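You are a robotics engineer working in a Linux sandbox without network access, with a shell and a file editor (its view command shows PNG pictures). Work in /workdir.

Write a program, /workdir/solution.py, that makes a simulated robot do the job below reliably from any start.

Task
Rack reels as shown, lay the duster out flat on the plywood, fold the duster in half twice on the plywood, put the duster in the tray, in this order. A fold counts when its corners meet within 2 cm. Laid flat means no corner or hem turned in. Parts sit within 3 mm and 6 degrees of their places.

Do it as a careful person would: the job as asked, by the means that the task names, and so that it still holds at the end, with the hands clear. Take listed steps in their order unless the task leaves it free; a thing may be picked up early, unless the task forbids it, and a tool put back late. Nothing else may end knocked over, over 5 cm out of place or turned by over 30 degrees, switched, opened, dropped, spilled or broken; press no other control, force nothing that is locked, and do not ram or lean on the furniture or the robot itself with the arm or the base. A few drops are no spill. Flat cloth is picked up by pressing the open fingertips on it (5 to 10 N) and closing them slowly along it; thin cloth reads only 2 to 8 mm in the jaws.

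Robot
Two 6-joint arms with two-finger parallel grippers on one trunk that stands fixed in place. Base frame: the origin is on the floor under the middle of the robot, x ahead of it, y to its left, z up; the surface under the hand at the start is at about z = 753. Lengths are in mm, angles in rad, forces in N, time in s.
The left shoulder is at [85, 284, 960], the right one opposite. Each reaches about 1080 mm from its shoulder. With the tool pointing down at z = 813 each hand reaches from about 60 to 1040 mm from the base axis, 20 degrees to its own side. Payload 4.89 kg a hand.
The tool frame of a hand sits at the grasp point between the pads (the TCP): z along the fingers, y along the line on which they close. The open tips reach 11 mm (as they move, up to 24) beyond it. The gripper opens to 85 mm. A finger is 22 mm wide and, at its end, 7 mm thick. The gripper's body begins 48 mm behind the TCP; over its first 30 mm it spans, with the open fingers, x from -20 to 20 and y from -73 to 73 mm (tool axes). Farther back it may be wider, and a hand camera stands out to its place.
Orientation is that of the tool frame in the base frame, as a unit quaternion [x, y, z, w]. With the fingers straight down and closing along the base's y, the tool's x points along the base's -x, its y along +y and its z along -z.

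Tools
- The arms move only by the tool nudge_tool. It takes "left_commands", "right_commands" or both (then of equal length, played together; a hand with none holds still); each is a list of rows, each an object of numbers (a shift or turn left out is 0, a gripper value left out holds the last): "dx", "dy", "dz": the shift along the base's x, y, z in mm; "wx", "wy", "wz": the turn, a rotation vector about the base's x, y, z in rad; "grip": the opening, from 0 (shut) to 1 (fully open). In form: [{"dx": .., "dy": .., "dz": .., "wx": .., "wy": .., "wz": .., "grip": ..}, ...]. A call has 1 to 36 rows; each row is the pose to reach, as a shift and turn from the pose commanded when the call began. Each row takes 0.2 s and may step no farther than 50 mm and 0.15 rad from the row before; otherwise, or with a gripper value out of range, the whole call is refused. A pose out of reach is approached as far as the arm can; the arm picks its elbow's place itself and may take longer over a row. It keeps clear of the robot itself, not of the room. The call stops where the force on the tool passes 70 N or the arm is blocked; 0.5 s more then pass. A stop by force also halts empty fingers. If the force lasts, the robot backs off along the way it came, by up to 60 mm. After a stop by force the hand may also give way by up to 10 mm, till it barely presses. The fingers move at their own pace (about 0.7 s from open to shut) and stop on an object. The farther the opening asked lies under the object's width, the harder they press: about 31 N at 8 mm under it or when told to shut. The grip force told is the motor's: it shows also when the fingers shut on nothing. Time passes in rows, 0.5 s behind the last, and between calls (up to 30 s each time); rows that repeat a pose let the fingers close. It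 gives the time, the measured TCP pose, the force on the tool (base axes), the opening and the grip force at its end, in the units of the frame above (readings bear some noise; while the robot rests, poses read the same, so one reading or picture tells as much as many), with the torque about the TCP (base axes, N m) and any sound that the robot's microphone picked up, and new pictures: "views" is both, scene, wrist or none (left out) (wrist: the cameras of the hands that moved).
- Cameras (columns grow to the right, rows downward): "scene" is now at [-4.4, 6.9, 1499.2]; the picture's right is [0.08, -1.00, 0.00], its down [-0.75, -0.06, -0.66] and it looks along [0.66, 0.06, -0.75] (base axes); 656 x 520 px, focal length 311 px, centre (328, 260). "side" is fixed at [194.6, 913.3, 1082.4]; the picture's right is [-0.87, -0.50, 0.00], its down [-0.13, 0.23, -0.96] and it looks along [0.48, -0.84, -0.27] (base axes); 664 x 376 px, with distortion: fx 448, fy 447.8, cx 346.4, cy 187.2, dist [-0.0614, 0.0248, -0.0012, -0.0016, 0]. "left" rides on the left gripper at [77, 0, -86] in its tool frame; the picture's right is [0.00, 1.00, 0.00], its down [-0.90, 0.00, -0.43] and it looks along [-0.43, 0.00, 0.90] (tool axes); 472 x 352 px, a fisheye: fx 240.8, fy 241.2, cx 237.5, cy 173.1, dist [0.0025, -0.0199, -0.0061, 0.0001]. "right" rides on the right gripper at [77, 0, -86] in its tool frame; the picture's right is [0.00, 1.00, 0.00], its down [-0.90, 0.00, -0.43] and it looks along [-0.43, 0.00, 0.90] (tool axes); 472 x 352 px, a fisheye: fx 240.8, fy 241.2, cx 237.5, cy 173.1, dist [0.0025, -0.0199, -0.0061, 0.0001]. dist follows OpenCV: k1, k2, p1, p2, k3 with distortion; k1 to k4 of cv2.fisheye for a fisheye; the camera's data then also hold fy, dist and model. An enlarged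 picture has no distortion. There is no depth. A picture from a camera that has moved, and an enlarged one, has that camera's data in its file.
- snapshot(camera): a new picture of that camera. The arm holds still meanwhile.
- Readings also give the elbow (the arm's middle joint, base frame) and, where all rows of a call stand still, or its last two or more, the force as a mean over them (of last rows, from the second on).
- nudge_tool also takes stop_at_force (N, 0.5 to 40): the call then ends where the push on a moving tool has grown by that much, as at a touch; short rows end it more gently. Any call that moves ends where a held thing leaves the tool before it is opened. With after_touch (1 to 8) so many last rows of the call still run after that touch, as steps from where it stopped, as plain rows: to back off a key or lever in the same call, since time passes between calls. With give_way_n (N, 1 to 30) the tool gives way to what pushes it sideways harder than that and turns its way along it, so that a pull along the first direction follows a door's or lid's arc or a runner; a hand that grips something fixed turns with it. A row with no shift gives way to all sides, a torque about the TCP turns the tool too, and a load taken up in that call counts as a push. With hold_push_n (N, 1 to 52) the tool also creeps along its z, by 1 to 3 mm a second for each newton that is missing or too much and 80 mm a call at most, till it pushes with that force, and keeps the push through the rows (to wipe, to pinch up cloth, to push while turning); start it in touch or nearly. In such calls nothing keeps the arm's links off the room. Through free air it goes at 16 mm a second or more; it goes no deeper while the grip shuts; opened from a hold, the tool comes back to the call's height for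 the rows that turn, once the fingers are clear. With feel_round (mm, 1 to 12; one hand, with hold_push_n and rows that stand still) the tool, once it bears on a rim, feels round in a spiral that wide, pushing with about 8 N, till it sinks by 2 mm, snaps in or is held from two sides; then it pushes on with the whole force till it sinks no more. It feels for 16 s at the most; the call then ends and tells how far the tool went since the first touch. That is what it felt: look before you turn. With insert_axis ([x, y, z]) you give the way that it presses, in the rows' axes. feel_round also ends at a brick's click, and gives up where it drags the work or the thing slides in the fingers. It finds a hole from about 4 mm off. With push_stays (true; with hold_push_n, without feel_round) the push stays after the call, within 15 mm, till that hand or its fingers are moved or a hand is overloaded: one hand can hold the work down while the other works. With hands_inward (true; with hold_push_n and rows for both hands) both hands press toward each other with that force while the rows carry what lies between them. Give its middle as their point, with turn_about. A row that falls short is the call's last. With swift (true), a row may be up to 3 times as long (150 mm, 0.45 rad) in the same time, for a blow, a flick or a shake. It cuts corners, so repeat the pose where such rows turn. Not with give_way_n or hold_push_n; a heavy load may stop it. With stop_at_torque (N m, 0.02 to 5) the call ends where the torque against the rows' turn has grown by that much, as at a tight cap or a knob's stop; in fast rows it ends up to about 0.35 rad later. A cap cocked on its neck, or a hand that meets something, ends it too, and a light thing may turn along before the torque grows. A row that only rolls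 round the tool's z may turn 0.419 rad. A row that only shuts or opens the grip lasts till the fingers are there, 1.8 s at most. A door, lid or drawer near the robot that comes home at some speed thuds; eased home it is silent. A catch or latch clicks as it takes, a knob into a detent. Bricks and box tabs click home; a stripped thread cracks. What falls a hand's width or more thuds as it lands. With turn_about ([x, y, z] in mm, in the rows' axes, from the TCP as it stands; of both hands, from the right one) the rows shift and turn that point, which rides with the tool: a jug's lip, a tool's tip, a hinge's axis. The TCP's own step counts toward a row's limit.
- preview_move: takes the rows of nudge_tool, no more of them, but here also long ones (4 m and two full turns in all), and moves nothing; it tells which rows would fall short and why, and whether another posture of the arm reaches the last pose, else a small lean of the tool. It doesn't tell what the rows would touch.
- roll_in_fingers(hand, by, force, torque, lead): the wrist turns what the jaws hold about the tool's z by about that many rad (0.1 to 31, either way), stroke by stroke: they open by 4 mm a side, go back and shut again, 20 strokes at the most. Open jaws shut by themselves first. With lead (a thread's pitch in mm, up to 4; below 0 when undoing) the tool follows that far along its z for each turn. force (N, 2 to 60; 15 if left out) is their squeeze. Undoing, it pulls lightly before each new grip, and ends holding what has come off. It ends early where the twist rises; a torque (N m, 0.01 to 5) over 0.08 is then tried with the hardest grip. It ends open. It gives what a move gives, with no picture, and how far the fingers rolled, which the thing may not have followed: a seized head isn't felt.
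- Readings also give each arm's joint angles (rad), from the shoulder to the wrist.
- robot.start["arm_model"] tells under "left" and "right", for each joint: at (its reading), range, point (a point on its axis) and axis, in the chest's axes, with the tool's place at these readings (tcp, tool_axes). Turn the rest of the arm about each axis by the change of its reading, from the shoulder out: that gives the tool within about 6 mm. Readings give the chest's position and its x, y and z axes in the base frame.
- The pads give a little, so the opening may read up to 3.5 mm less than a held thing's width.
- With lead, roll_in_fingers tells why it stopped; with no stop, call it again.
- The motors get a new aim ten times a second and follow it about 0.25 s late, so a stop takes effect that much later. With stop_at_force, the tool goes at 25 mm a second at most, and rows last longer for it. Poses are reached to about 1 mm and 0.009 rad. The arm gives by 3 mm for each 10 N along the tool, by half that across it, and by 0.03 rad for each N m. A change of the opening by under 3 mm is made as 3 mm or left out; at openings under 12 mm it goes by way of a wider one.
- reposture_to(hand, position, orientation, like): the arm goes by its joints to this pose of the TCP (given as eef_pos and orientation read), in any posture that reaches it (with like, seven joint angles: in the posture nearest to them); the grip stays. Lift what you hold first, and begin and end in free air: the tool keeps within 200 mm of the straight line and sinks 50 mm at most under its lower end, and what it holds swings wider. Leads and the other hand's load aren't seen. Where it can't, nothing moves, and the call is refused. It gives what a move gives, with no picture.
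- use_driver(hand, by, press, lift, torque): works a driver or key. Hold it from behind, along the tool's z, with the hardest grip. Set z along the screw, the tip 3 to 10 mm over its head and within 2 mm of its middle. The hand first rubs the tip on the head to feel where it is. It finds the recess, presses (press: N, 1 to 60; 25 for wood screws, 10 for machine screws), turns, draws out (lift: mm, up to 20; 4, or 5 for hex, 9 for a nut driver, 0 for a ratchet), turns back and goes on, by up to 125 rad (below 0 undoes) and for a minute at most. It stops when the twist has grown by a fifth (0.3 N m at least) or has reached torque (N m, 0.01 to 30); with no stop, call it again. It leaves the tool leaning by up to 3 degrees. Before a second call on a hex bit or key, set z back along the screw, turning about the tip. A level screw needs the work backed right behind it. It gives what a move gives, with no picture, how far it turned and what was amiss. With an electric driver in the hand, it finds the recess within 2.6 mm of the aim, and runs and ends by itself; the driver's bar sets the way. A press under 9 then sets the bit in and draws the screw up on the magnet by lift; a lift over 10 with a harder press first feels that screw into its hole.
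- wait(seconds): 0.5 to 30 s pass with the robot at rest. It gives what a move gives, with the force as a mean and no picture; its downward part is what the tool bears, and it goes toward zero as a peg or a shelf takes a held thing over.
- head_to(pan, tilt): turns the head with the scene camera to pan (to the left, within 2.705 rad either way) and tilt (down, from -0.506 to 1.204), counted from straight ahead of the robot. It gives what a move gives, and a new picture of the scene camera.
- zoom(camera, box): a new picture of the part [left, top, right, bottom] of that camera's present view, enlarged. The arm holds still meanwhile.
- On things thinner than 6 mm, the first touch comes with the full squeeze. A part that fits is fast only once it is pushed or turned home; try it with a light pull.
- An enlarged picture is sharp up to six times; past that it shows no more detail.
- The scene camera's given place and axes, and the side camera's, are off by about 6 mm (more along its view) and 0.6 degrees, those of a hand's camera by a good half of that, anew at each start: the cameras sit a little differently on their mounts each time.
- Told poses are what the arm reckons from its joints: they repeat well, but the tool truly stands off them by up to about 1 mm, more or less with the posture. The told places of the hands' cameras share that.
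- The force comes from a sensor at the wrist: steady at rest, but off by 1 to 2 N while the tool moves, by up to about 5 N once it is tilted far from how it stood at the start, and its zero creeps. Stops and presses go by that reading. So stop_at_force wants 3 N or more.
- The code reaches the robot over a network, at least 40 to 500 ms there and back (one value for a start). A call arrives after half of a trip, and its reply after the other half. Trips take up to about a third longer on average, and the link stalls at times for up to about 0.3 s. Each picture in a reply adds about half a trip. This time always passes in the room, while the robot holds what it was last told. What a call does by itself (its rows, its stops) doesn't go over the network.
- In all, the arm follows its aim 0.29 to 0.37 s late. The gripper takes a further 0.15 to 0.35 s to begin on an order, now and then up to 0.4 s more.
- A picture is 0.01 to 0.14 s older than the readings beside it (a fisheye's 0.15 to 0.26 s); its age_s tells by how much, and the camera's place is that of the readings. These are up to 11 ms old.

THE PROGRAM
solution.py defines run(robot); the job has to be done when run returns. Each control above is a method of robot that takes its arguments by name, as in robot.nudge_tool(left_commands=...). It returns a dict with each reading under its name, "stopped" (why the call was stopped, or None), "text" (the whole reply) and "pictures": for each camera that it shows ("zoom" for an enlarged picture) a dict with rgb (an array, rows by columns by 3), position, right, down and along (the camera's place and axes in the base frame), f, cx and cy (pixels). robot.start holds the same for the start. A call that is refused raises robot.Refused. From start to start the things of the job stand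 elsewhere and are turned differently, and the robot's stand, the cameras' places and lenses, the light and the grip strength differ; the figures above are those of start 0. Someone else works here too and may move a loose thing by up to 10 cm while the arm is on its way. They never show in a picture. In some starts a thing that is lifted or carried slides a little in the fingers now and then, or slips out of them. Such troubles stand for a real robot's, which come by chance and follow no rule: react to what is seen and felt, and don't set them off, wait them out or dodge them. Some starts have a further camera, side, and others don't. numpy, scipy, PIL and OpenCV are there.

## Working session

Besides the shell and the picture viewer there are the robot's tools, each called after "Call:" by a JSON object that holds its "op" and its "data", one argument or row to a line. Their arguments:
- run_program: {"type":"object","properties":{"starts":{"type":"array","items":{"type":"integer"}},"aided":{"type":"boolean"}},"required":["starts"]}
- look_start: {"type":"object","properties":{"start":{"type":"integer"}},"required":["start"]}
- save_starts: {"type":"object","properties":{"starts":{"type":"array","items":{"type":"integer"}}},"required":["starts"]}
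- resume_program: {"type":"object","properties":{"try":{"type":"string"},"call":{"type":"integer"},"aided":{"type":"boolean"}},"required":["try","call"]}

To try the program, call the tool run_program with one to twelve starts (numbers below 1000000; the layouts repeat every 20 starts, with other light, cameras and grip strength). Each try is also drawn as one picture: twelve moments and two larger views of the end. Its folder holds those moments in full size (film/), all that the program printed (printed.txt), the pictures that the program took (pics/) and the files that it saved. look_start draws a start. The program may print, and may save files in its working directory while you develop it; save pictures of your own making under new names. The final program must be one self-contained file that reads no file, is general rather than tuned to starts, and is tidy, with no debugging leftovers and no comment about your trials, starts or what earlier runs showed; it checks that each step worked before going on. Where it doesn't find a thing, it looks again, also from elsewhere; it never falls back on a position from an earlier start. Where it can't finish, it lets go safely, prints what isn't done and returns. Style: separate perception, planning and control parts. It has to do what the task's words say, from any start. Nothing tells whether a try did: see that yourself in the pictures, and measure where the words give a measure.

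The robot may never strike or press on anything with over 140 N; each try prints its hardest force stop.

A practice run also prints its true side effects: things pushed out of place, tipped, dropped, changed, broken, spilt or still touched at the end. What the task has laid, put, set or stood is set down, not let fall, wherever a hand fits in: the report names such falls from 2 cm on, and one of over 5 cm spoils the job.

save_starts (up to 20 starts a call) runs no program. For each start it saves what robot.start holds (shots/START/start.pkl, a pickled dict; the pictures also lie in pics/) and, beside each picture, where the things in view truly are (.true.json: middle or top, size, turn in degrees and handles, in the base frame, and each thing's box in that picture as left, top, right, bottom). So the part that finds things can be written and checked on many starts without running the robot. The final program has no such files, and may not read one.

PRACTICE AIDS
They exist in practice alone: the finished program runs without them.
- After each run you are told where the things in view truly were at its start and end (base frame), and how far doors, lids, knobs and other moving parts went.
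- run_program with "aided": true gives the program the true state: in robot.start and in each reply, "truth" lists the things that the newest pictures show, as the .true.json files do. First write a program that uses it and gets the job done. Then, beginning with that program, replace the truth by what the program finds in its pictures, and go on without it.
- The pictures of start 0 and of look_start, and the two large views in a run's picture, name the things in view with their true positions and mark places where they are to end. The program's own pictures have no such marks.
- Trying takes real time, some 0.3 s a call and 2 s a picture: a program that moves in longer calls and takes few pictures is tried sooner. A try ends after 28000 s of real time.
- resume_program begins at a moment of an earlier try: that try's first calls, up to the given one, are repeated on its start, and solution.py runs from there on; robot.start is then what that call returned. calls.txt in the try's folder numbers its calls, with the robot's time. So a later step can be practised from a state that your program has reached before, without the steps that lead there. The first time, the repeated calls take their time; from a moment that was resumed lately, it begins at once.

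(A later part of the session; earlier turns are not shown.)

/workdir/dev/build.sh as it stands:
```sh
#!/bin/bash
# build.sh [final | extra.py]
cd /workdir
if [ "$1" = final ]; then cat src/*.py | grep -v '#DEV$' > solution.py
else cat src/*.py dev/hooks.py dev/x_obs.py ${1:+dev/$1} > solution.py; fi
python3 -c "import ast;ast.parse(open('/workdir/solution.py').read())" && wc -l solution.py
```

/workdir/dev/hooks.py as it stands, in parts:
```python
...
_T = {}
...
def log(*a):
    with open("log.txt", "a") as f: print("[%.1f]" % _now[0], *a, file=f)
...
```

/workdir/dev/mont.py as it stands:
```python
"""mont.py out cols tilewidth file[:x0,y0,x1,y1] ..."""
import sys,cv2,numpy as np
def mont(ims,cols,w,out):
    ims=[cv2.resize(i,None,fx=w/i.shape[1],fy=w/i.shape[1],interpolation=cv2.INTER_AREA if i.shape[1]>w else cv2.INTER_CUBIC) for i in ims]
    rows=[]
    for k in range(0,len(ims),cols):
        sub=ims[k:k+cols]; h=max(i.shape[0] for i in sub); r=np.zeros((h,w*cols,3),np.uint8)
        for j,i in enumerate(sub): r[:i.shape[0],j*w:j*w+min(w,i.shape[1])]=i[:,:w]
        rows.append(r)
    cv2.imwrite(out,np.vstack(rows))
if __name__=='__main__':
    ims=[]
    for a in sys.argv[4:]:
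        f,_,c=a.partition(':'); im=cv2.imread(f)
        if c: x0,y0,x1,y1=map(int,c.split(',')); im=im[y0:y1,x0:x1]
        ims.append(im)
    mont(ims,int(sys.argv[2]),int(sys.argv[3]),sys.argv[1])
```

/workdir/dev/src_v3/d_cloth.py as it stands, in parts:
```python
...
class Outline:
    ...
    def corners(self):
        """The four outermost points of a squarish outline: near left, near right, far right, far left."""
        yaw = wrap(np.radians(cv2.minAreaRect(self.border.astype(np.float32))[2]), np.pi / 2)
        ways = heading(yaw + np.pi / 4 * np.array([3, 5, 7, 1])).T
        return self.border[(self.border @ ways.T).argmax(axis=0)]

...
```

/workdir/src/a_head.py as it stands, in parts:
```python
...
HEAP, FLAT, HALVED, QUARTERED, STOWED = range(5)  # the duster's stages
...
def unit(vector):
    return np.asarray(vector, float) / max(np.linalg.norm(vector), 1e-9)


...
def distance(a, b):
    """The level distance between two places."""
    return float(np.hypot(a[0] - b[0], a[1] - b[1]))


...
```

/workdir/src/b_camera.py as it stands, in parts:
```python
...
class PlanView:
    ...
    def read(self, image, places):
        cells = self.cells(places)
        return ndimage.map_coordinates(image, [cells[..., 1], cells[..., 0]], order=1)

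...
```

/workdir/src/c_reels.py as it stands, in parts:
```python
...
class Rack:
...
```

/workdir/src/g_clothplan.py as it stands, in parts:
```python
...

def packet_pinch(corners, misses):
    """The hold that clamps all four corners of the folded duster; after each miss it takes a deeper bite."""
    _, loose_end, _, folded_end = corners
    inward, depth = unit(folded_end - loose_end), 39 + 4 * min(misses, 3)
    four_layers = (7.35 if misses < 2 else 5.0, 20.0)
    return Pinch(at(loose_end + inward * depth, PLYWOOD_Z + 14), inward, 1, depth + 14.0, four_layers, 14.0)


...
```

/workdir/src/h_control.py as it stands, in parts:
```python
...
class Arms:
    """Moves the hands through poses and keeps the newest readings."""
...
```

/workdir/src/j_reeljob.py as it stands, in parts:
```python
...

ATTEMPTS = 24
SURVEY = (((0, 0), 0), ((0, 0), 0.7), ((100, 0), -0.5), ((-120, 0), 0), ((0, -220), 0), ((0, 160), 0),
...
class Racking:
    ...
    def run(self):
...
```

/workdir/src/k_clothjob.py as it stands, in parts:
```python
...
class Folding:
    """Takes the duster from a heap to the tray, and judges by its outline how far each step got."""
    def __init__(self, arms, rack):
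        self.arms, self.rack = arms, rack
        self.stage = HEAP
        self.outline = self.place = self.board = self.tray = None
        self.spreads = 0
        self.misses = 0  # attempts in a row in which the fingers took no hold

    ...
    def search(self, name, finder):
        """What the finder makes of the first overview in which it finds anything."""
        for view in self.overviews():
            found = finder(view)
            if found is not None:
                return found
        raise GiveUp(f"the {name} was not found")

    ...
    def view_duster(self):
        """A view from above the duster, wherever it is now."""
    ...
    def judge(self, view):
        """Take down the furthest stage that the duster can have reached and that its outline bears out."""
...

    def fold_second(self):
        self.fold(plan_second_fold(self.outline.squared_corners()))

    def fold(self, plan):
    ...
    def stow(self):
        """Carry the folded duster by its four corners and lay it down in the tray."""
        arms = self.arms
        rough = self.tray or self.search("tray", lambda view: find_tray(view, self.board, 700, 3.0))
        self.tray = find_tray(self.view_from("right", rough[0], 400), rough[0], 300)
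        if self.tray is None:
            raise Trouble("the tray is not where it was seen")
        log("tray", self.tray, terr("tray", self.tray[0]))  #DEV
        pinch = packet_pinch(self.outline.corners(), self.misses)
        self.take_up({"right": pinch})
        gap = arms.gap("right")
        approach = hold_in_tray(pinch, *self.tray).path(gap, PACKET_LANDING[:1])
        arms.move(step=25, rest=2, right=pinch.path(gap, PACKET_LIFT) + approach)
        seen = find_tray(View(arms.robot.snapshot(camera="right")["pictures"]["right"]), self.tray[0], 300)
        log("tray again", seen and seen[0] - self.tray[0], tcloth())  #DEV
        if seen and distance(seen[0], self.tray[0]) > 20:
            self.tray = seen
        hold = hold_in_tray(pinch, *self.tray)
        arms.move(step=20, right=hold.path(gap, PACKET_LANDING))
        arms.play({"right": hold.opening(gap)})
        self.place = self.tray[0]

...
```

```bash
cd /workdir; for d in runs/058_* runs/059_*; do echo $d; grep -v "survey" $d/log.txt | sed -e 's/Patch(middle=array(\[[^]]*\]), //g' -e 's/array//g' -e 's/yaw=np.float64([^)]*), //g' -e "s/'size.*'tilt'//" -e "s/, 'foot.*//" | cut -c1-200; done; grep stop_at_force runs/058_*/moves.txt runs/059_*/moves.txt | cut -c1-170;  Z=($(ls runs/058_start15/pics/*zoom.png)); echo ${#Z[@]}; Y=($(ls runs/059_start9/pics/*zoom.png));  python3 dev/mont.py dev/o.png 4 400 ${Z[21]} ${Z[31]} ${Z[41]} ${Y[6]}
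```

```text
runs/058_start15
[310.3] mend [ 0.3 -3.4  6.6] [-1.5 -1.1 -0.6] 16 Rack(middle=([865.3, 322.3]), axis=-1.662592935590421, levels=[1, 1, 2])
[370.1] patch sides=([45.4, 21.5]), centre=([922.9, 443.5])) [sides=([42.4, 22.3]), centre=([923.9, 441.5]))] {'name': 'medium green reel', 'centre': [925.0, 443.0, 772.0], : 90
[378.1] TROUBLE the fingers met something on their way down to a reel
[434.1] patch sides=([46.3, 21.7]), centre=([923.2, 444. ])) [sides=([43.9, 22.6]), centre=([923.5, 442.5]))] {'name': 'medium green reel', 'centre': [925.0, 443.0, 772.0], : 90
[442.7] aside [ 0.1 -0.6 -0.4] 24.2 [655.4 337. ] 0.87
[507.9] patch sides=([42.9, 35.3]), centre=([653.5, 332.2])) [sides=([40.9, 22.3]), centre=([654. , 331.7]))] {'name': 'medium green reel', 'centre': [654.0, 333.0, 772.0], : 90
[516.7] aside [ 0.5 -0.1 -0.3] 43.7 [655.4 337. ] 0.87
[537.2] pick medium green reel [656.4 340.4 774. ] err [-0.6 -0.6] yaw 0.00
[546.2] held [-0.5 -1.5 -1.7] [ 0.1 -0.1] 0.96 err [-0.9  0.3] peg [0.  0.1] err [-1.  -0.5]
[551.3] thread [-0.3 -0.3 -1.1] [-1.8, 0.0, 4.4] None
[554.8] seated 0.1 0.90 true 85.0 85.0
[554.8] GIVEUP enough
runs/059_start9
[419.8] mend [-2.   1.4 -2.2] [-0.8 -0.8 -0.1] 4 Rack(middle=([772.3, 271.8]), axis=-1.422394907594648, levels=[2, 3, 3])
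[434.0] pick small red reel [874.  244.6 774. ] err [0.  0.6] yaw -0.70
[438.0] TROUBLE the fingers met something on their way down to a reel
[447.5] pick small red reel [873.8 244.2 774. ] err [-0.2  0.2] yaw 0.90
[451.4] TROUBLE the fingers met something on their way down to a reel
[460.7] pick small red reel [873.7 244.3 774. ] err [-0.3  0.3] yaw 0.10
[469.0] held [-0.3  0.5  0.1] [-0.3 -0.3] 0.92 err [-0.1 -0. ] peg [-0.5  0.2] err [0.8 1.5]
[473.1] thread [-0.4 -0.1  0.2] [-0.5, 0.1, 0.8] stopped in row 5 (left hand): the force on the tool changed by as much as was asked; the commanded pose now lies on the row's line, as far along as the
[475.9] seated 0.2 0.85 true -171.0 99.0
[475.9] GIVEUP enough
runs/058_start15/moves.txt:48 [378.1] {'left_commands': 11, 'stop_at_force': 6} | l [924.  441.8 800. ] F[-1.7 -0.4  1.7] gap 68.2 gf 0.0 
runs/058_start15/moves.txt:71 [440.8] {'left_commands': 11, 'stop_at_force': 6} | l [923.6 441.9 785.2] F[-0.1  0.   1.2] gap 68.2 gf 0.0 
runs/058_start15/moves.txt:76 [450.8] {'left_commands': 6, 'stop_at_force': 5} | l [655.8 337.  782.4] F[ 0.9 -2.3  2.3] gap 24.2 gf 38.9 
runs/058_start15/moves.txt:100 [514.7] {'left_commands': 11, 'stop_at_force': 6} | l [654.5 331.6 785.6] F[ 0.  -0.3  1. ] gap 68.2 gf 0.1 
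runs/058_start15/moves.txt:105 [525.2] {'left_commands': 6, 'stop_at_force': 5} | l [655.9 337.4 781.5] F[ 1.5 -2.3  2.5] gap 43.7 gf 39.3 
runs/058_start15/moves.txt:113 [541.1] {'left_commands': 3, 'stop_at_force': 6} | l [656.8 340.6 782.9] F[-0.3  0.1  1.2] gap 62.4 gf 0.1 
runs/058_start15/moves.txt:118 [551.3] {'left_commands': 7, 'stop_at_force': 7} | l [862.3 323.6 816.4] F[-1.8  0.   4.4] gap 42.9 gf 35.7 
runs/059_start9/moves.txt:18 [438.0] {'left_commands': 3, 'stop_at_force': 6} | l [874.4 244.6 790.7] F[-0.9 -0.6  1.1] gap 52.4 gf 0.2 
runs/059_start9/moves.txt:25 [451.4] {'left_commands': 3, 'stop_at_force': 6} | l [873.8 244.2 790.4] F[-1.8  0.6  0.5] gap 52.1 gf 0.1 
runs/059_start9/moves.txt:32 [464.4] {'left_commands': 3, 'stop_at_force': 6} | l [873.8 244.4 784.1] F[ 0.5 -0.1 -0.1] gap 52.4 gf 0.0 
runs/059_start9/moves.txt:37 [473.1] {'left_commands': 5, 'stop_at_force': 7} | l [783.7 195.9 841.1] F[-0.5  0.1  0.8] gap 34.0 gf 27.5 
48
```

View /workdir/dev/o.png

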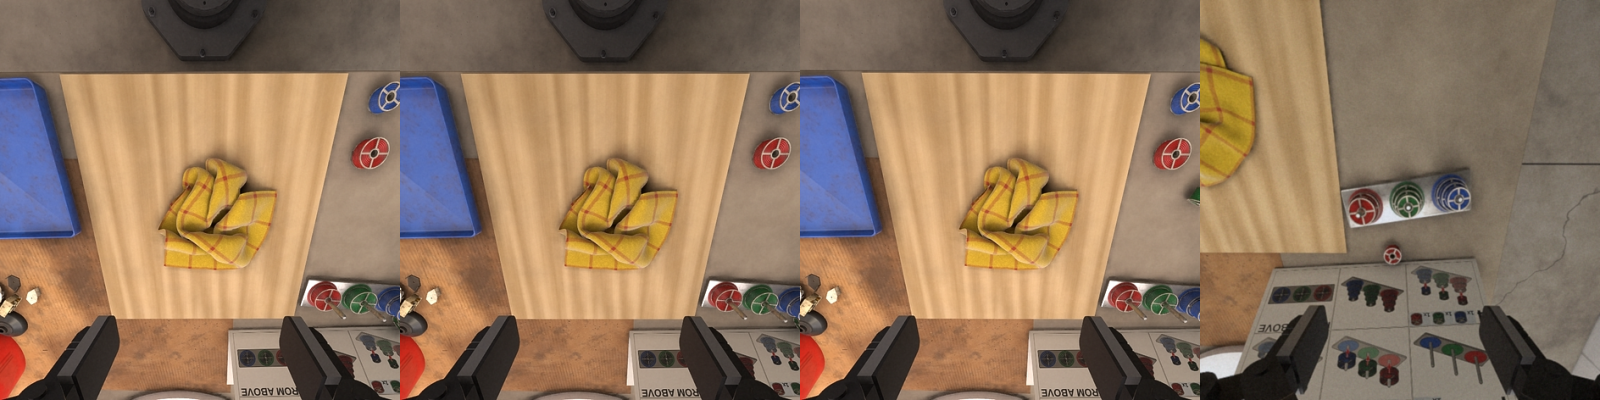

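```bash
cd /workdir; cat > dev/x_p4.py <<'E'
def _dev(robot):
    arms = Arms(robot)
    f = Folding(arms, Rack(np.array([755.0, 395.0]), np.pi / 2, [3, 3, 3]))
    f.board = np.array([655.0, 40.0]); f.spreads = 1
    if robot.start["time"] < 310:
        f.place = np.array([560.0, -70.0]); f.stage = HALVED
        arms.gains["left"] = np.ones(3)
        def first(): f.judge(f.view_duster())
    else:
        f.tray = (np.array([561.0, -308.0]), 0.0); f.place = f.tray[0]; f.stage = QUARTERED
        def first(): f.judge(f.view_duster())
    f.find_things = first
    try: f.run()
    except (GiveUp, Trouble) as t: log("GiveUp", t)
    C = np.array(_T["duster"]["own_corners"])
    print("RESULT", f.spreads, f.stage, "max %.0f" % max(distance(a, b) for a in C for b in C))
E
dev/build.sh x_p4.py
```

```text
1667 solution.py
```

Call:
{"op": "resume_program", "data": {
  "try": "052_start5019",
  "call": 155,
  "aided": true
}}

```text
start 5019: the program ran to its end; ended at 363 s after 26 calls; force stops 0; side effects: none; picture: runs/060_start5019/film.png
truly, at the start (base frame, mm): reel rack middle [755.0, 395.0, 795.0], turned -90.0 degrees; large red reel middle [841.0, 418.0, 762.0], turned -98.0 degrees; large green reel middle [611.0, 336.0, 762.0], turned -98.0 degrees; large blue reel middle [563.0, 465.0, 762.0], turned -85.0 degrees; medium red reel middle [481.0, 275.0, 762.0], turned 120.0 degrees; medium green reel middle [462.0, 403.0, 762.0], turned -61.0 degrees; medium blue reel middle [647.0, 455.0, 762.0], turned -38.0 degrees; small red reel middle [707.0, 546.0, 762.0], turned -112.0 degrees; small green reel middle [488.0, 339.0, 762.0], turned 97.0 degrees; small blue reel middle [458.0, 519.0, 762.0], turned -146.0 degrees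; duster middle [719.0, 60.0, 773.0], its own corners [[660.0, 93.0, 756.0], [690.0, -15.0, 756.0], [820.0, -32.0, 758.0], [664.0, 177.0, 756.0]], 33% lying open; plywood top [655.0, 40.0, 753.0], turned -90.0 degrees; tray top [561.0, -308.0, 754.0], turned -89.0 degrees; tray middle [561.0, -308.0, 765.0], turned -89.0 degrees; shard middle [808.0, -326.0, 757.0], turned 147.0 degrees; shard middle [783.0, -366.0, 754.0], turned 168.0 degrees
truly, at the end (base frame, mm): reel rack middle [755.0, 395.0, 795.0], turned -90.0 degrees; large red reel middle [755.0, 471.0, 771.0], turned 180.0 degrees; large green reel middle [755.0, 395.0, 771.0], turned -90.0 degrees; large blue reel middle [755.0, 319.0, 771.0], turned -90.0 degrees; medium red reel middle [755.0, 471.0, 795.0], turned 90.0 degrees; medium green reel middle [755.0, 395.0, 795.0], turned 0.0 degrees; medium blue reel middle [756.0, 319.0, 795.0], turned 0.0 degrees; small red reel middle [756.0, 471.0, 819.0], turned -91.0 degrees; small green reel middle [756.0, 394.0, 819.0], turned 90.0 degrees; small blue reel middle [756.0, 319.0, 819.0], turned 180.0 degrees; duster middle [555.0, -309.0, 766.0], its own corners [[479.0, -377.0, 778.0], [479.0, -382.0, 758.0], [483.0, -390.0, 764.0], [481.0, -391.0, 774.0]], 27% lying open; plywood top [655.0, 40.0, 753.0], turned -90.0 degrees; tray top [561.0, -308.0, 754.0], turned -89.0 degrees; tray middle [561.0, -308.0, 765.0], turned -89.0 degrees; plug middle [716.0, -445.0, 768.0], turned 67.0 degrees; wire coil middle [778.0, -448.0, 800.0], turned -83.0 degrees
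Setback: the fingers did not take up the cloth as planned.
RESULT 1 4 max 14
```

Call:
{"op": "resume_program", "data": {
  "try": "052_start5019",
  "call": 168,
  "aided": true
}}

```text
start 5019: the program ran to its end; ended at 988 s after 253 calls; force stops 0; side effects: none; picture: runs/061_start5019/film.png
truly, at the start (base frame, mm): reel rack middle [755.0, 395.0, 795.0], turned -90.0 degrees; large red reel middle [841.0, 418.0, 762.0], turned -98.0 degrees; large green reel middle [611.0, 336.0, 762.0], turned -98.0 degrees; large blue reel middle [563.0, 465.0, 762.0], turned -85.0 degrees; medium red reel middle [481.0, 275.0, 762.0], turned 120.0 degrees; medium green reel middle [462.0, 403.0, 762.0], turned -61.0 degrees; medium blue reel middle [647.0, 455.0, 762.0], turned -38.0 degrees; small red reel middle [707.0, 546.0, 762.0], turned -112.0 degrees; small green reel middle [488.0, 339.0, 762.0], turned 97.0 degrees; small blue reel middle [458.0, 519.0, 762.0], turned -146.0 degrees; duster middle [719.0, 60.0, 773.0], its own corners [[660.0, 93.0, 756.0], [690.0, -15.0, 756.0], [820.0, -32.0, 758.0], [664.0, 177.0, 756.0]], 33% lying open; plywood top [655.0, 40.0, 753.0], turned -90.0 degrees; tray top [561.0, -308.0, 754.0], turned -89.0 degrees; tray middle [561.0, -308.0, 765.0], turned -89.0 degrees; shard middle [808.0, -326.0, 757.0], turned 147.0 degrees; shard middle [783.0, -366.0, 754.0], turned 168.0 degrees
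truly, at the end (base frame, mm): reel rack middle [755.0, 395.0, 795.0], turned -90.0 degrees; large red reel middle [755.0, 471.0, 771.0], turned 180.0 degrees; large green reel middle [755.0, 395.0, 771.0], turned -90.0 degrees; large blue reel middle [755.0, 319.0, 771.0], turned -90.0 degrees; medium red reel middle [755.0, 471.0, 795.0], turned 90.0 degrees; medium green reel middle [755.0, 395.0, 795.0], turned 0.0 degrees; medium blue reel middle [756.0, 319.0, 795.0], turned 0.0 degrees; small red reel middle [756.0, 471.0, 819.0], turned -91.0 degrees; small green reel middle [756.0, 394.0, 819.0], turned 90.0 degrees; small blue reel middle [756.0, 319.0, 819.0], turned 180.0 degrees; duster middle [553.0, -309.0, 766.0], its own corners [[482.0, -386.0, 780.0], [481.0, -383.0, 757.0], [486.0, -390.0, 764.0], [482.0, -397.0, 768.0]], 27% lying open; plywood top [655.0, 40.0, 753.0], turned -90.0 degrees; tray top [561.0, -313.0, 754.0], turned -89.0 degrees; tray middle [561.0, -313.0, 765.0], turned -89.0 degrees; plug middle [716.0, -445.0, 768.0], turned 67.0 degrees; wire coil middle [778.0, -448.0, 800.0], turned -83.0 degrees
Setback: the fingers did not take up the cloth as planned.
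Setback: the fingers did not take up the cloth as planned.
Setback: the fingers did not take up the cloth as planned.
Setback: the fingers did not take up the cloth as planned.
Setback: the fingers did not take up the cloth as planned.
Setback: the fingers did not take up the cloth as planned.
RESULT 14 4 max 14
```

```bash
cd /workdir; grep "TRUE\|TROUBLE\|corners\|closed" runs/061_start5019/log.txt | cut -c1-210 | sed 's/array//g' | head -70; Z=($(ls runs/061_start5019/pics/*zoom.png)); L=""; for i in $(seq 0 2 ${#Z[@]}); do L="$L ${Z[$i]}"; done; python3 dev/mont.py dev/o.png 7 260 $L
```

```text
[337.6] TRUE 3 ([[480, -368, 771], [483, -189, 789], [486, -382, 757], [479, -383, 767]], 800.0, 0.31)
[340.1] corners [(([ 481.9, -383. ]), 0.39), (([ 637.2, -398.2]), 1.91), (([ 677.6, -246.8]), 2.22), (([ 476.5, -177.6]), 2.86), (([ 606.5, -178.4]), 3.17), (([ 567.5, -135.3]), 3.
[354.1] closed {'right': 0.0}
[357.3] TROUBLE the fingers did not take up the cloth as planned
[361.1] TRUE 0 ([[477, -360, 770], [483, -186, 782], [483, -375, 757], [477, -375, 767]], 802.0, 0.3)
[363.2] corners [(([ 479. , -375.6]), 0.5), (([ 633.6, -396.2]), 1.89), (([ 678.3, -243.4]), 2.18), (([ 609.8, -180.9]), 2.91), (([ 477.9, -181.7]), 3.19)] []
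[372.8] closed {'right': 10.8}
[395.6] TRUE 0 ([[689, -82, 757], [691, 121, 763], [683, -4, 759], [681, -24, 756]], 800.0, 0.25)
[397.7] corners [(([690.6, 122.5]), 1.33), (([689.5, -85. ]), 1.87), (([ 713.7, -107.1]), 2.74), (([864.1, -45.6]), 3.31), (([682.8,  -7.4]), 3.42)] []
[410.0] closed {'right': 0.0}
[413.2] TROUBLE the fingers did not take up the cloth as planned
[419.4] TRUE 0 ([[698, -88, 757], [689, 122, 764], [689, -13, 758], [689, -30, 756]], 800.0, 0.25)
[421.5] corners [(([698.2, -91. ]), 2.01), (([689.9, -13.4]), 2.4), (([688.7, 126.5]), 2.46), (([872.7, -45.5]), 2.67), (([ 722.4, -113.1]), 2.77)] [(np.False_, 6.0, -1)]
[433.8] closed {'right': 0.0}
[437.9] TROUBLE the fingers did not take up the cloth as planned
[443.1] TRUE 0 ([[706, -95, 757], [687, 120, 765], [693, -22, 759], [695, -39, 756]], 800.0, 0.25)
[445.3] corners [(([693.2, -22.1]), 2.01), (([706.5, -97.7]), 2.02), (([882. , -43.8]), 2.37), (([691.8, 119.8]), 2.61), (([ 730.1, -118.9]), 2.87)] [(np.False_, 6.2, -1)]
[461.7] closed {'left': 7.2}
[478.8] TRUE 0 ([[595, 28, 764], [810, 188, 766], [543, 53, 756], [567, -65, 759]], 792.0, 0.4)
[481.0] corners [(([544.4,  52.7]), 0.72), (([ 598.2, -126.1]), 1.59), (([814.6, 184.5]), 2.54)] [(np.False_, 4.0, -1), (np.False_, 5.0, 1)]
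[491.9] closed {'left': 6.1, 'right': 6.5}
[514.1] TRUE 0 ([[534, -111, 756], [495, 171, 765], [749, 165, 756], [751, -154, 756]], 781.0, 0.83)
[516.3] corners [(([747.8, 160.9]), 0.83), (([ 749.3, -157.4]), 0.86), (([ 490.3, -140.2]), 1.12), (([495.2, 169.9]), 2.54), (([477.6, 143.5]), 3.28)] [(True, 1.7, 1), (False, 4.0, -1),
[528.2] closed {'left': 7.2, 'right': 5.5}
[546.6] TRUE 0 ([[488, -135, 756], [497, 185, 756], [808, 170, 756], [805, -143, 756]], 764.0, 1.0)
[558.9] closed {'left': 4.0, 'right': 4.0}
[570.1] TRUE 1 ([[482, -134, 756], [489, 183, 756], [485, 177, 764], [487, -138, 771]], 771.0, 0.51)
[580.4] closed {'left': 8.0}
[589.6] TRUE 2 ([[482, -134, 756], [477, -137, 780], [475, -148, 767], [483, -137, 762]], 786.0, 0.28)
[604.5] closed {'right': 7.2}
[607.7] TROUBLE the fingers did not take up the cloth as planned
[612.9] TRUE 3 ([[483, -134, 757], [475, -138, 782], [474, -148, 769], [484, -136, 762]], 786.0, 0.27)
[628.1] closed {'right': 7.2}
[631.3] TROUBLE the fingers did not take up the cloth as planned
[636.5] TRUE 3 ([[482, -133, 757], [473, -140, 782], [474, -148, 768], [482, -136, 763]], 785.0, 0.27)
[652.0] closed {'right': 7.6}
[667.0] TRUE 3 ([[597, -266, 762], [473, -383, 777], [475, -394, 762], [486, -384, 757]], 788.0, 0.29)
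[669.5] corners [(([ 476.7, -392.4]), 1.09), (([ 634. , -406.5]), 1.88), (([ 658.9, -239.1]), 2.11), (([ 495.5, -205.3]), 2.22)] []
[679.1] closed {'right': 9.1}
[701.7] TRUE 0 ([[621, 61, 758], [706, -131, 758], [678, -52, 757], [688, -36, 765]], 814.0, 0.29)
[703.8] corners [(([619.3,  59. ]), 0.41), (([676.9, -58.8]), 1.94), (([ 704. , -130.1]), 2.78), (([655.9,  80. ]), 3.53), (([827.2,  15.7]), 3.56), (([829.9, -90.1]), 3.56)] [(np.
[716.0] closed {'right': 8.0}
[738.0] TRUE 0 ([[718, 124, 770], [673, -124, 764], [651, -7, 756], [655, 21, 756]], 803.0, 0.26)
[740.2] corners [(([ 670.3, -128.6]), 0.98), (([653.1,  18.6]), 1.69), (([721.7, 121.6]), 2.05), (([ 780.8, -130.6]), 2.31), (([637.6, -66.5]), 3.56)] [(np.False_, 4.0, -1)]
[758.6] closed {'left': 6.1, 'right': 4.4}
[780.0] TRUE 0 ([[481, 146, 757], [550, -142, 759], [768, -139, 756], [792, 138, 756]], 781.0, 0.84)
[782.1] corners [(([480.9, 141.8]), 0.91), (([791.7, 135. ]), 0.99), (([ 788.2, -155.1]), 2.12), (([ 546.5, -147.6]), 2.52)] [(np.False_, 2.9, 1), (np.False_, 4.0, -1), (np.False_, 4.2, 1), 
[799.7] closed {'left': 6.5, 'right': 5.1}
[820.5] TRUE 0 ([[491, 178, 757], [487, -139, 756], [790, -141, 756], [804, 163, 760]], 769.0, 0.99)
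[822.6] corners [(([ 484.2, -141.5]), 0.52), (([490.1, 175.3]), 0.55), (([802.6, 159.3]), 0.98), (([ 796.4, -132. ]), 2.7)] [(True, 1.8, -1), (False, 3.3, 1), (np.False_, 3.5, 1), (np.False_
[836.5] closed {'left': 6.1, 'right': 6.1}
[854.3] TRUE 0 ([[451, 170, 756], [455, -143, 756], [769, -139, 756], [766, 178, 759]], 762.0, 1.0)
[856.4] corners [(([448. , 165.9]), 0.63), (([766.2, 176.5]), 0.84), (([ 451.3, -145.4]), 0.94), (([ 768.7, -142.7]), 1.0)] [(True, 1.8, 1), (True, 2.3, -1), (False, 4.3, -1), (False, 4.5, -
[869.2] closed {'left': 6.1, 'right': 5.5}
[887.6] TRUE 0 ([[490, 176, 756], [490, -142, 756], [804, -143, 756], [805, 172, 759]], 762.0, 0.99)
[902.1] closed {'left': 6.1, 'right': 6.1}
[913.5] TRUE 1 ([[489, 178, 756], [480, -140, 756], [486, -144, 769], [484, 167, 773]], 774.0, 0.52)
[924.9] closed {'left': 6.8}
[934.1] TRUE 2 ([[476, -139, 775], [480, -136, 756], [483, -139, 762], [473, -148, 764]], 785.0, 0.27)
[949.0] closed {'right': 7.2}
[952.2] TROUBLE the fingers did not take up the cloth as planned
[957.5] TRUE 3 ([[471, -141, 778], [481, -134, 757], [481, -140, 763], [473, -148, 762]], 785.0, 0.27)
[973.2] closed {'right': 8.0}
[988.1] TRUE 3 ([[482, -386, 780], [481, -383, 757], [486, -390, 764], [482, -397, 768]], 781.0, 0.27)
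```

View /workdir/dev/o.png

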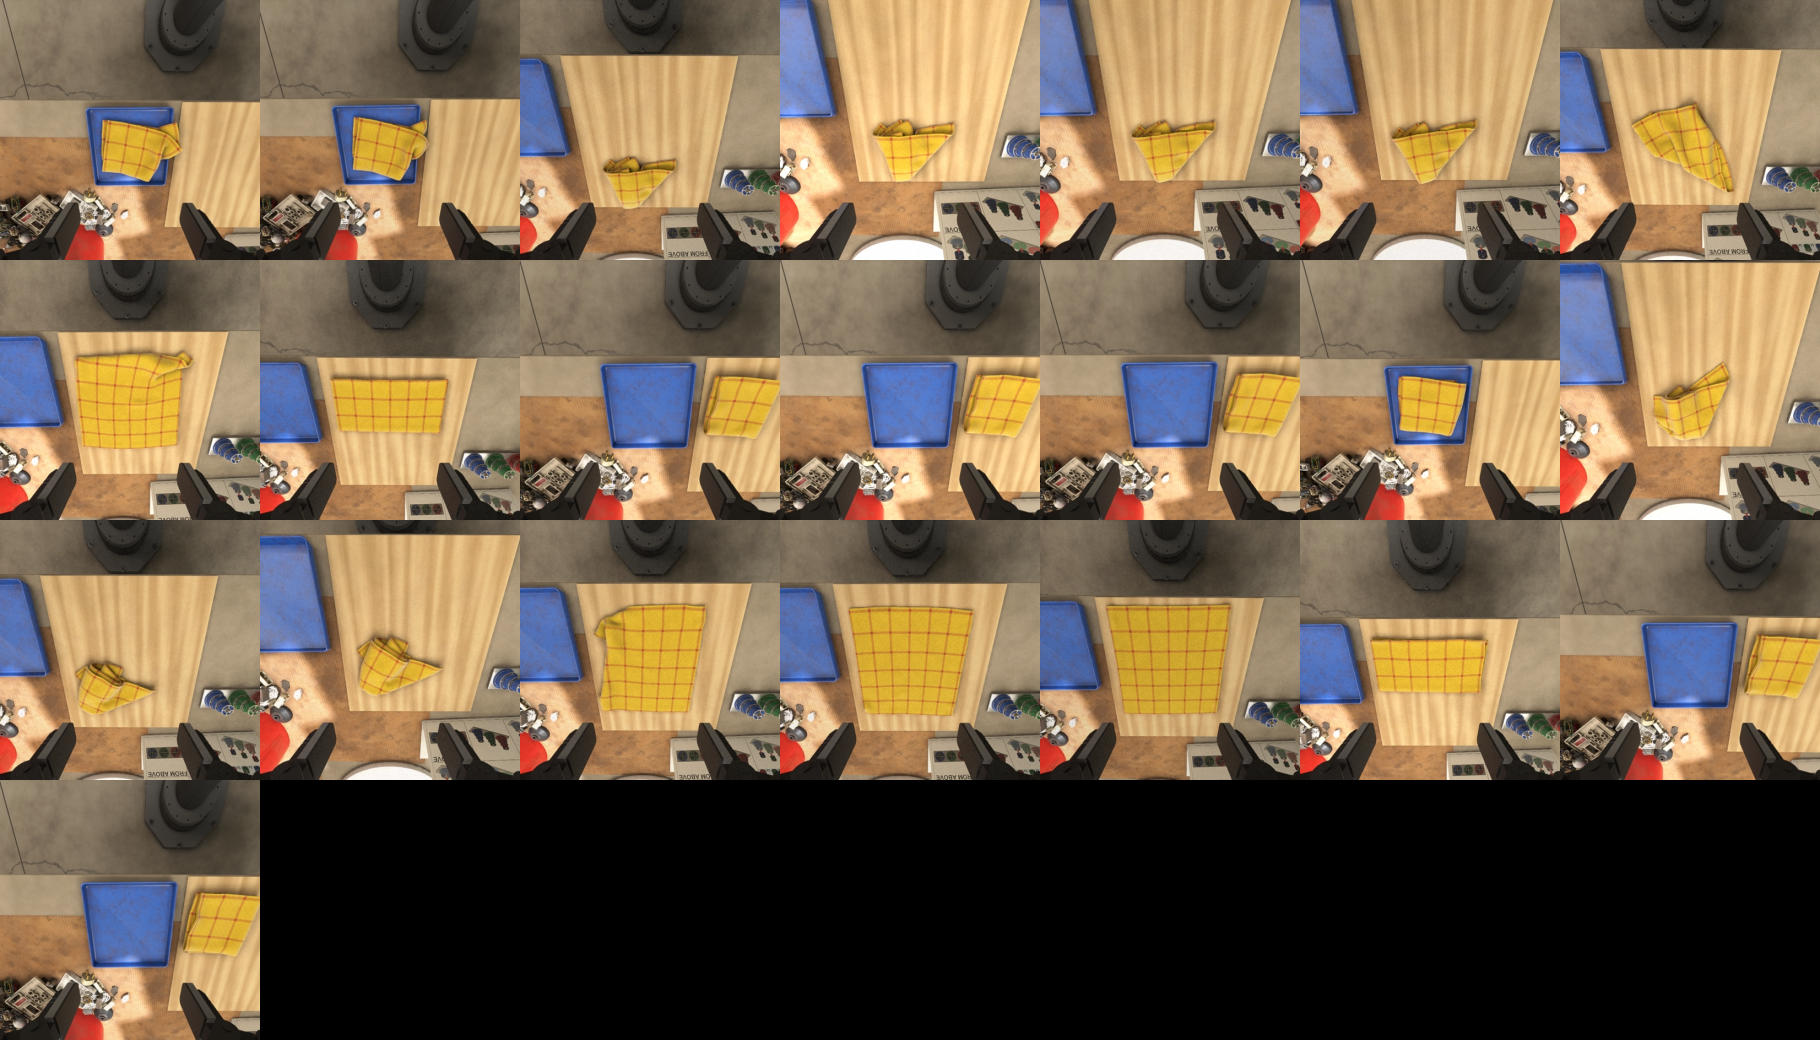

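```bash
cd /workdir; cat > dev/pk.py <<'E'
import glob,re,ast,numpy as np,sys
rows=[]
for d in sorted(sum((glob.glob(f'runs/{a}_*') for a in sys.argv[1:]),[])):
    try: M=open(d+'/moves.txt').read().split('\n'); L=open(d+'/log.txt').read().split('\n')
    except: continue
    for i in [i for i,l in enumerate(L) if '] tray (' in l]:
        cl=[l for l in L[i:] if 'closed' in l][:1]
        if not cl: continue
        t=cl[0].split(']')[0]+']'
        j=[k for k,m in enumerate(M) if t in m][0]
        P=lambda m:np.array(re.search(r'\| r \[([^\]]*)\]',m).group(1).split(),float)
        F=lambda m:np.array(re.search(r' F\[([^\]]*)\]',m).group(1).split(),float)
        g,f=map(float,re.search(r'gap (\S+) gf (\S+)',M[j]).groups())
        pre=[l for l in L[:i] if 'TRUE' in l][-1]; post=[l for l in L[i:] if 'TRUE' in l][:1]
        if not post: continue
        T=ast.literal_eval(pre.split(' ',3)[3]); C=np.array(T[0]); D=np.array(ast.literal_eval(post[0].split(' ',3)[3])[0]); C=C[np.argsort(C[:,2])]
        m=lambda C:max(np.hypot(*(a-b)[:2]) for a in C for b in C)
        u=np.array([.707,.707]); w=np.array([-.707,.707]); p=P(M[j])
        rows.append((g,f'{d[5:]:14s} gap {g} gf {f:.0f} | z {P(M[j-1])[2]:.1f}>{p[2]:.1f} F {F(M[j-1])[2]:.0f}>{F(M[j])[2]:.0f} | along',np.round((C[:,:2]-p[:2])@u).astype(int).tolist(),'across',np.round((C[:,:2]-p[:2])@w).astype(int).tolist(),'z',(C[:,2]-750).tolist(),'%.0f>%.0f'%(m(C),m(D))))
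for r in sorted(rows): print(*r[1:])
E
python3 dev/pk.py 044 045 046 047 060 061
```

```text
046_start63    gap 7.2 gf 23 | z 780.5>782.0 F 9>7 | along [-8, -4, -20, -13] across [1, -5, 0, 7] z [7, 12, 14, 22] 16>15
060_start5019  gap 7.2 gf 25 | z 781.3>782.8 F 7>7 | along [-15, -17, -22, -12] across [4, 2, 2, 11] z [6, 11, 19, 25] 13>20
061_start5019  gap 7.2 gf 27 | z 781.3>782.0 F 6>8 | along [-8, -8, -22, -13] across [5, 0, 1, 5] z [6, 12, 14, 25] 14>16
061_start5019  gap 7.2 gf 28 | z 781.1>782.0 F 7>7 | along [-6, -8, -21, -12] across [7, 5, 2, 9] z [6, 12, 17, 30] 16>17
061_start5019  gap 7.2 gf 30 | z 780.3>782.1 F 7>6 | along [-9, -10, -26, -18] across [6, 4, 2, 9] z [7, 12, 19, 32] 17>17
045_start60    gap 7.5 gf 40 | z 780.5>782.4 F 6>6 | along [-17, -16, -21, -14] across [2, 4, -1, 11] z [6, 12, 19, 24] 14>16
047_start68    gap 7.5 gf 27 | z 780.7>782.6 F 7>7 | along [-13, -13, -24, -15] across [8, 3, 3, 13] z [6, 11, 16, 27] 13>15
045_start61    gap 7.6 gf 37 | z 780.5>781.9 F 5>6 | along [-21, -21, -25, -17] across [-6, -11, -4, 5] z [7, 12, 16, 22] 16>18
045_start64    gap 7.6 gf 39 | z 780.9>782.0 F 7>7 | along [-19, -20, -24, -15] across [-2, -10, 0, 5] z [7, 12, 19, 24] 16>18
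045_start66    gap 7.6 gf 36 | z 781.5>783.0 F 6>7 | along [-15, -17, -24, -15] across [3, -2, 0, 7] z [6, 12, 17, 23] 11>12
061_start5019  gap 7.6 gf 32 | z 779.6>782.1 F 7>6 | along [-13, -15, -30, -25] across [7, 5, 2, 8] z [7, 13, 18, 32] 17>177
044_start46    gap 7.9 gf 40 | z 780.6>781.9 F 6>7 | along [-18, -21, -24, -15] across [4, -5, -2, 2] z [7, 11, 21, 24] 9>17
044_start48    gap 7.9 gf 31 | z 780.9>782.3 F 6>6 | along [-20, -21, -26, -17] across [3, -2, -2, 6] z [7, 12, 18, 24] 11>14
044_start47    gap 8.0 gf 36 | z 781.2>782.2 F 8>7 | along [-19, -20, -26, -16] across [6, 0, 1, 8] z [7, 12, 20, 24] 11>14
044_start57    gap 8.0 gf 29 | z 780.5>781.9 F 6>7 | along [-16, -17, -22, -13] across [2, 0, -3, 7] z [6, 12, 21, 26] 13>13
045_start65    gap 8.0 gf 32 | z 780.8>782.4 F 6>6 | along [-21, -21, -25, -17] across [0, -7, 1, 6] z [8, 12, 16, 22] 13>15
045_start69    gap 8.0 gf 34 | z 780.4>782.0 F 9>6 | along [-16, -19, -24, -13] across [-7, -10, -1, 7] z [6, 12, 15, 21] 18>20
060_start5019  gap 8.0 gf 33 | z 780.5>782.2 F 5>7 | along [-4, -13, -24, -17] across [2, -1, 2, 10] z [11, 18, 30, 32] 20>14
061_start5019  gap 8.0 gf 32 | z 780.6>782.0 F 6>8 | along [-8, -24, -13, -20] across [6, 2, 2, 8] z [7, 12, 13, 28] 16>14
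044_start42    gap 8.1 gf 31 | z 780.7>782.6 F 7>7 | along [-15, -15, -25, -20] across [11, 5, 0, 7] z [7, 11, 18, 24] 15>21
045_start62    gap 8.1 gf 33 | z 780.9>783.2 F 7>8 | along [-19, -19, -24, -15] across [3, -3, -1, 8] z [7, 12, 18, 23] 12>13
045_start67    gap 8.1 gf 29 | z 781.1>782.3 F 7>7 | along [-15, -16, -24, -15] across [2, -7, 0, 5] z [7, 12, 16, 22] 12>12
044_start52    gap 8.2 gf 22 | z 780.8>782.8 F 7>8 | along [-17, -17, -22, -12] across [3, 1, -2, 8] z [6, 12, 19, 23] 15>15
044_start43    gap 8.3 gf 28 | z 781.1>782.1 F 5>6 | along [-20, -22, -24, -16] across [8, 0, 0, 4] z [7, 12, 23, 27] 9>17
045_start68    gap 8.3 gf 25 | z 780.6>782.3 F 6>6 | along [-19, -19, -24, -16] across [3, -6, 0, 4] z [7, 12, 16, 23] 11>15
044_start45    gap 8.4 gf 25 | z 780.8>781.7 F 6>7 | along [-19, -20, -25, -15] across [5, -1, -3, 6] z [6, 11, 17, 23] 13>16
044_start55    gap 8.4 gf 24 | z 780.4>782.3 F 8>7 | along [-22, -22, -24, -16] across [2, -3, -2, 7] z [7, 12, 19, 25] 12>13
044_start56    gap 8.4 gf 23 | z 780.6>781.8 F 6>6 | along [-17, -18, -25, -18] across [9, 3, 2, 7] z [7, 12, 18, 24] 11>18
045_start63    gap 8.4 gf 26 | z 780.7>782.0 F 5>8 | along [-18, -18, -23, -15] across [2, -1, 1, 9] z [7, 12, 20, 25] 11>13
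```

```bash
cd /workdir; python3 - <<'E'
def sub(f,a,b):
    s=open(f).read(); assert s.count(a)==1,(f,a,s.count(a)); open(f,'w').write(s.replace(a,b))
sub('src/g_clothplan.py','''def packet_pinch(corners, misses):
    """The hold that clamps all four corners of the folded duster; after each miss it takes a deeper bite."""
    _, loose_end, _, folded_end = corners
    inward, depth = unit(folded_end - loose_end), 39 + 4 * min(misses, 3)
''','''def packet_pinch(corners, lowest, misses):
    """The hold that clamps all four corners of the folded duster; after each miss it takes a deeper bite.

    The bite counts from the lowest layer's corner, which the layers above it may overhang.
    """
    _, loose_end, _, folded_end = corners
    inward = unit(folded_end - loose_end)
    depth = 40 + np.clip((lowest - loose_end) @ inward, 0, 12) + 3 * min(misses, 3)
''')
sub('src/k_clothjob.py','''        self.spreads = 0
''','''        self.lowest = None  # the corner that the second fold covers
        self.spreads = 0
''')
sub('src/k_clothjob.py','''    def fold_second(self):
''','''    def fold_second(self):
        self.lowest = self.outline.corners()[1]
''')
sub('src/k_clothjob.py','''packet_pinch(self.outline.corners(), self.misses)''','''packet_pinch(self.outline.corners(), self.lowest, self.misses)''')
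sub('src/j_reeljob.py','''ATTEMPTS = 24''','''ATTEMPTS = 40''')
E
dev/build.sh x_cloth.py
```

```text
1662 solution.py
```

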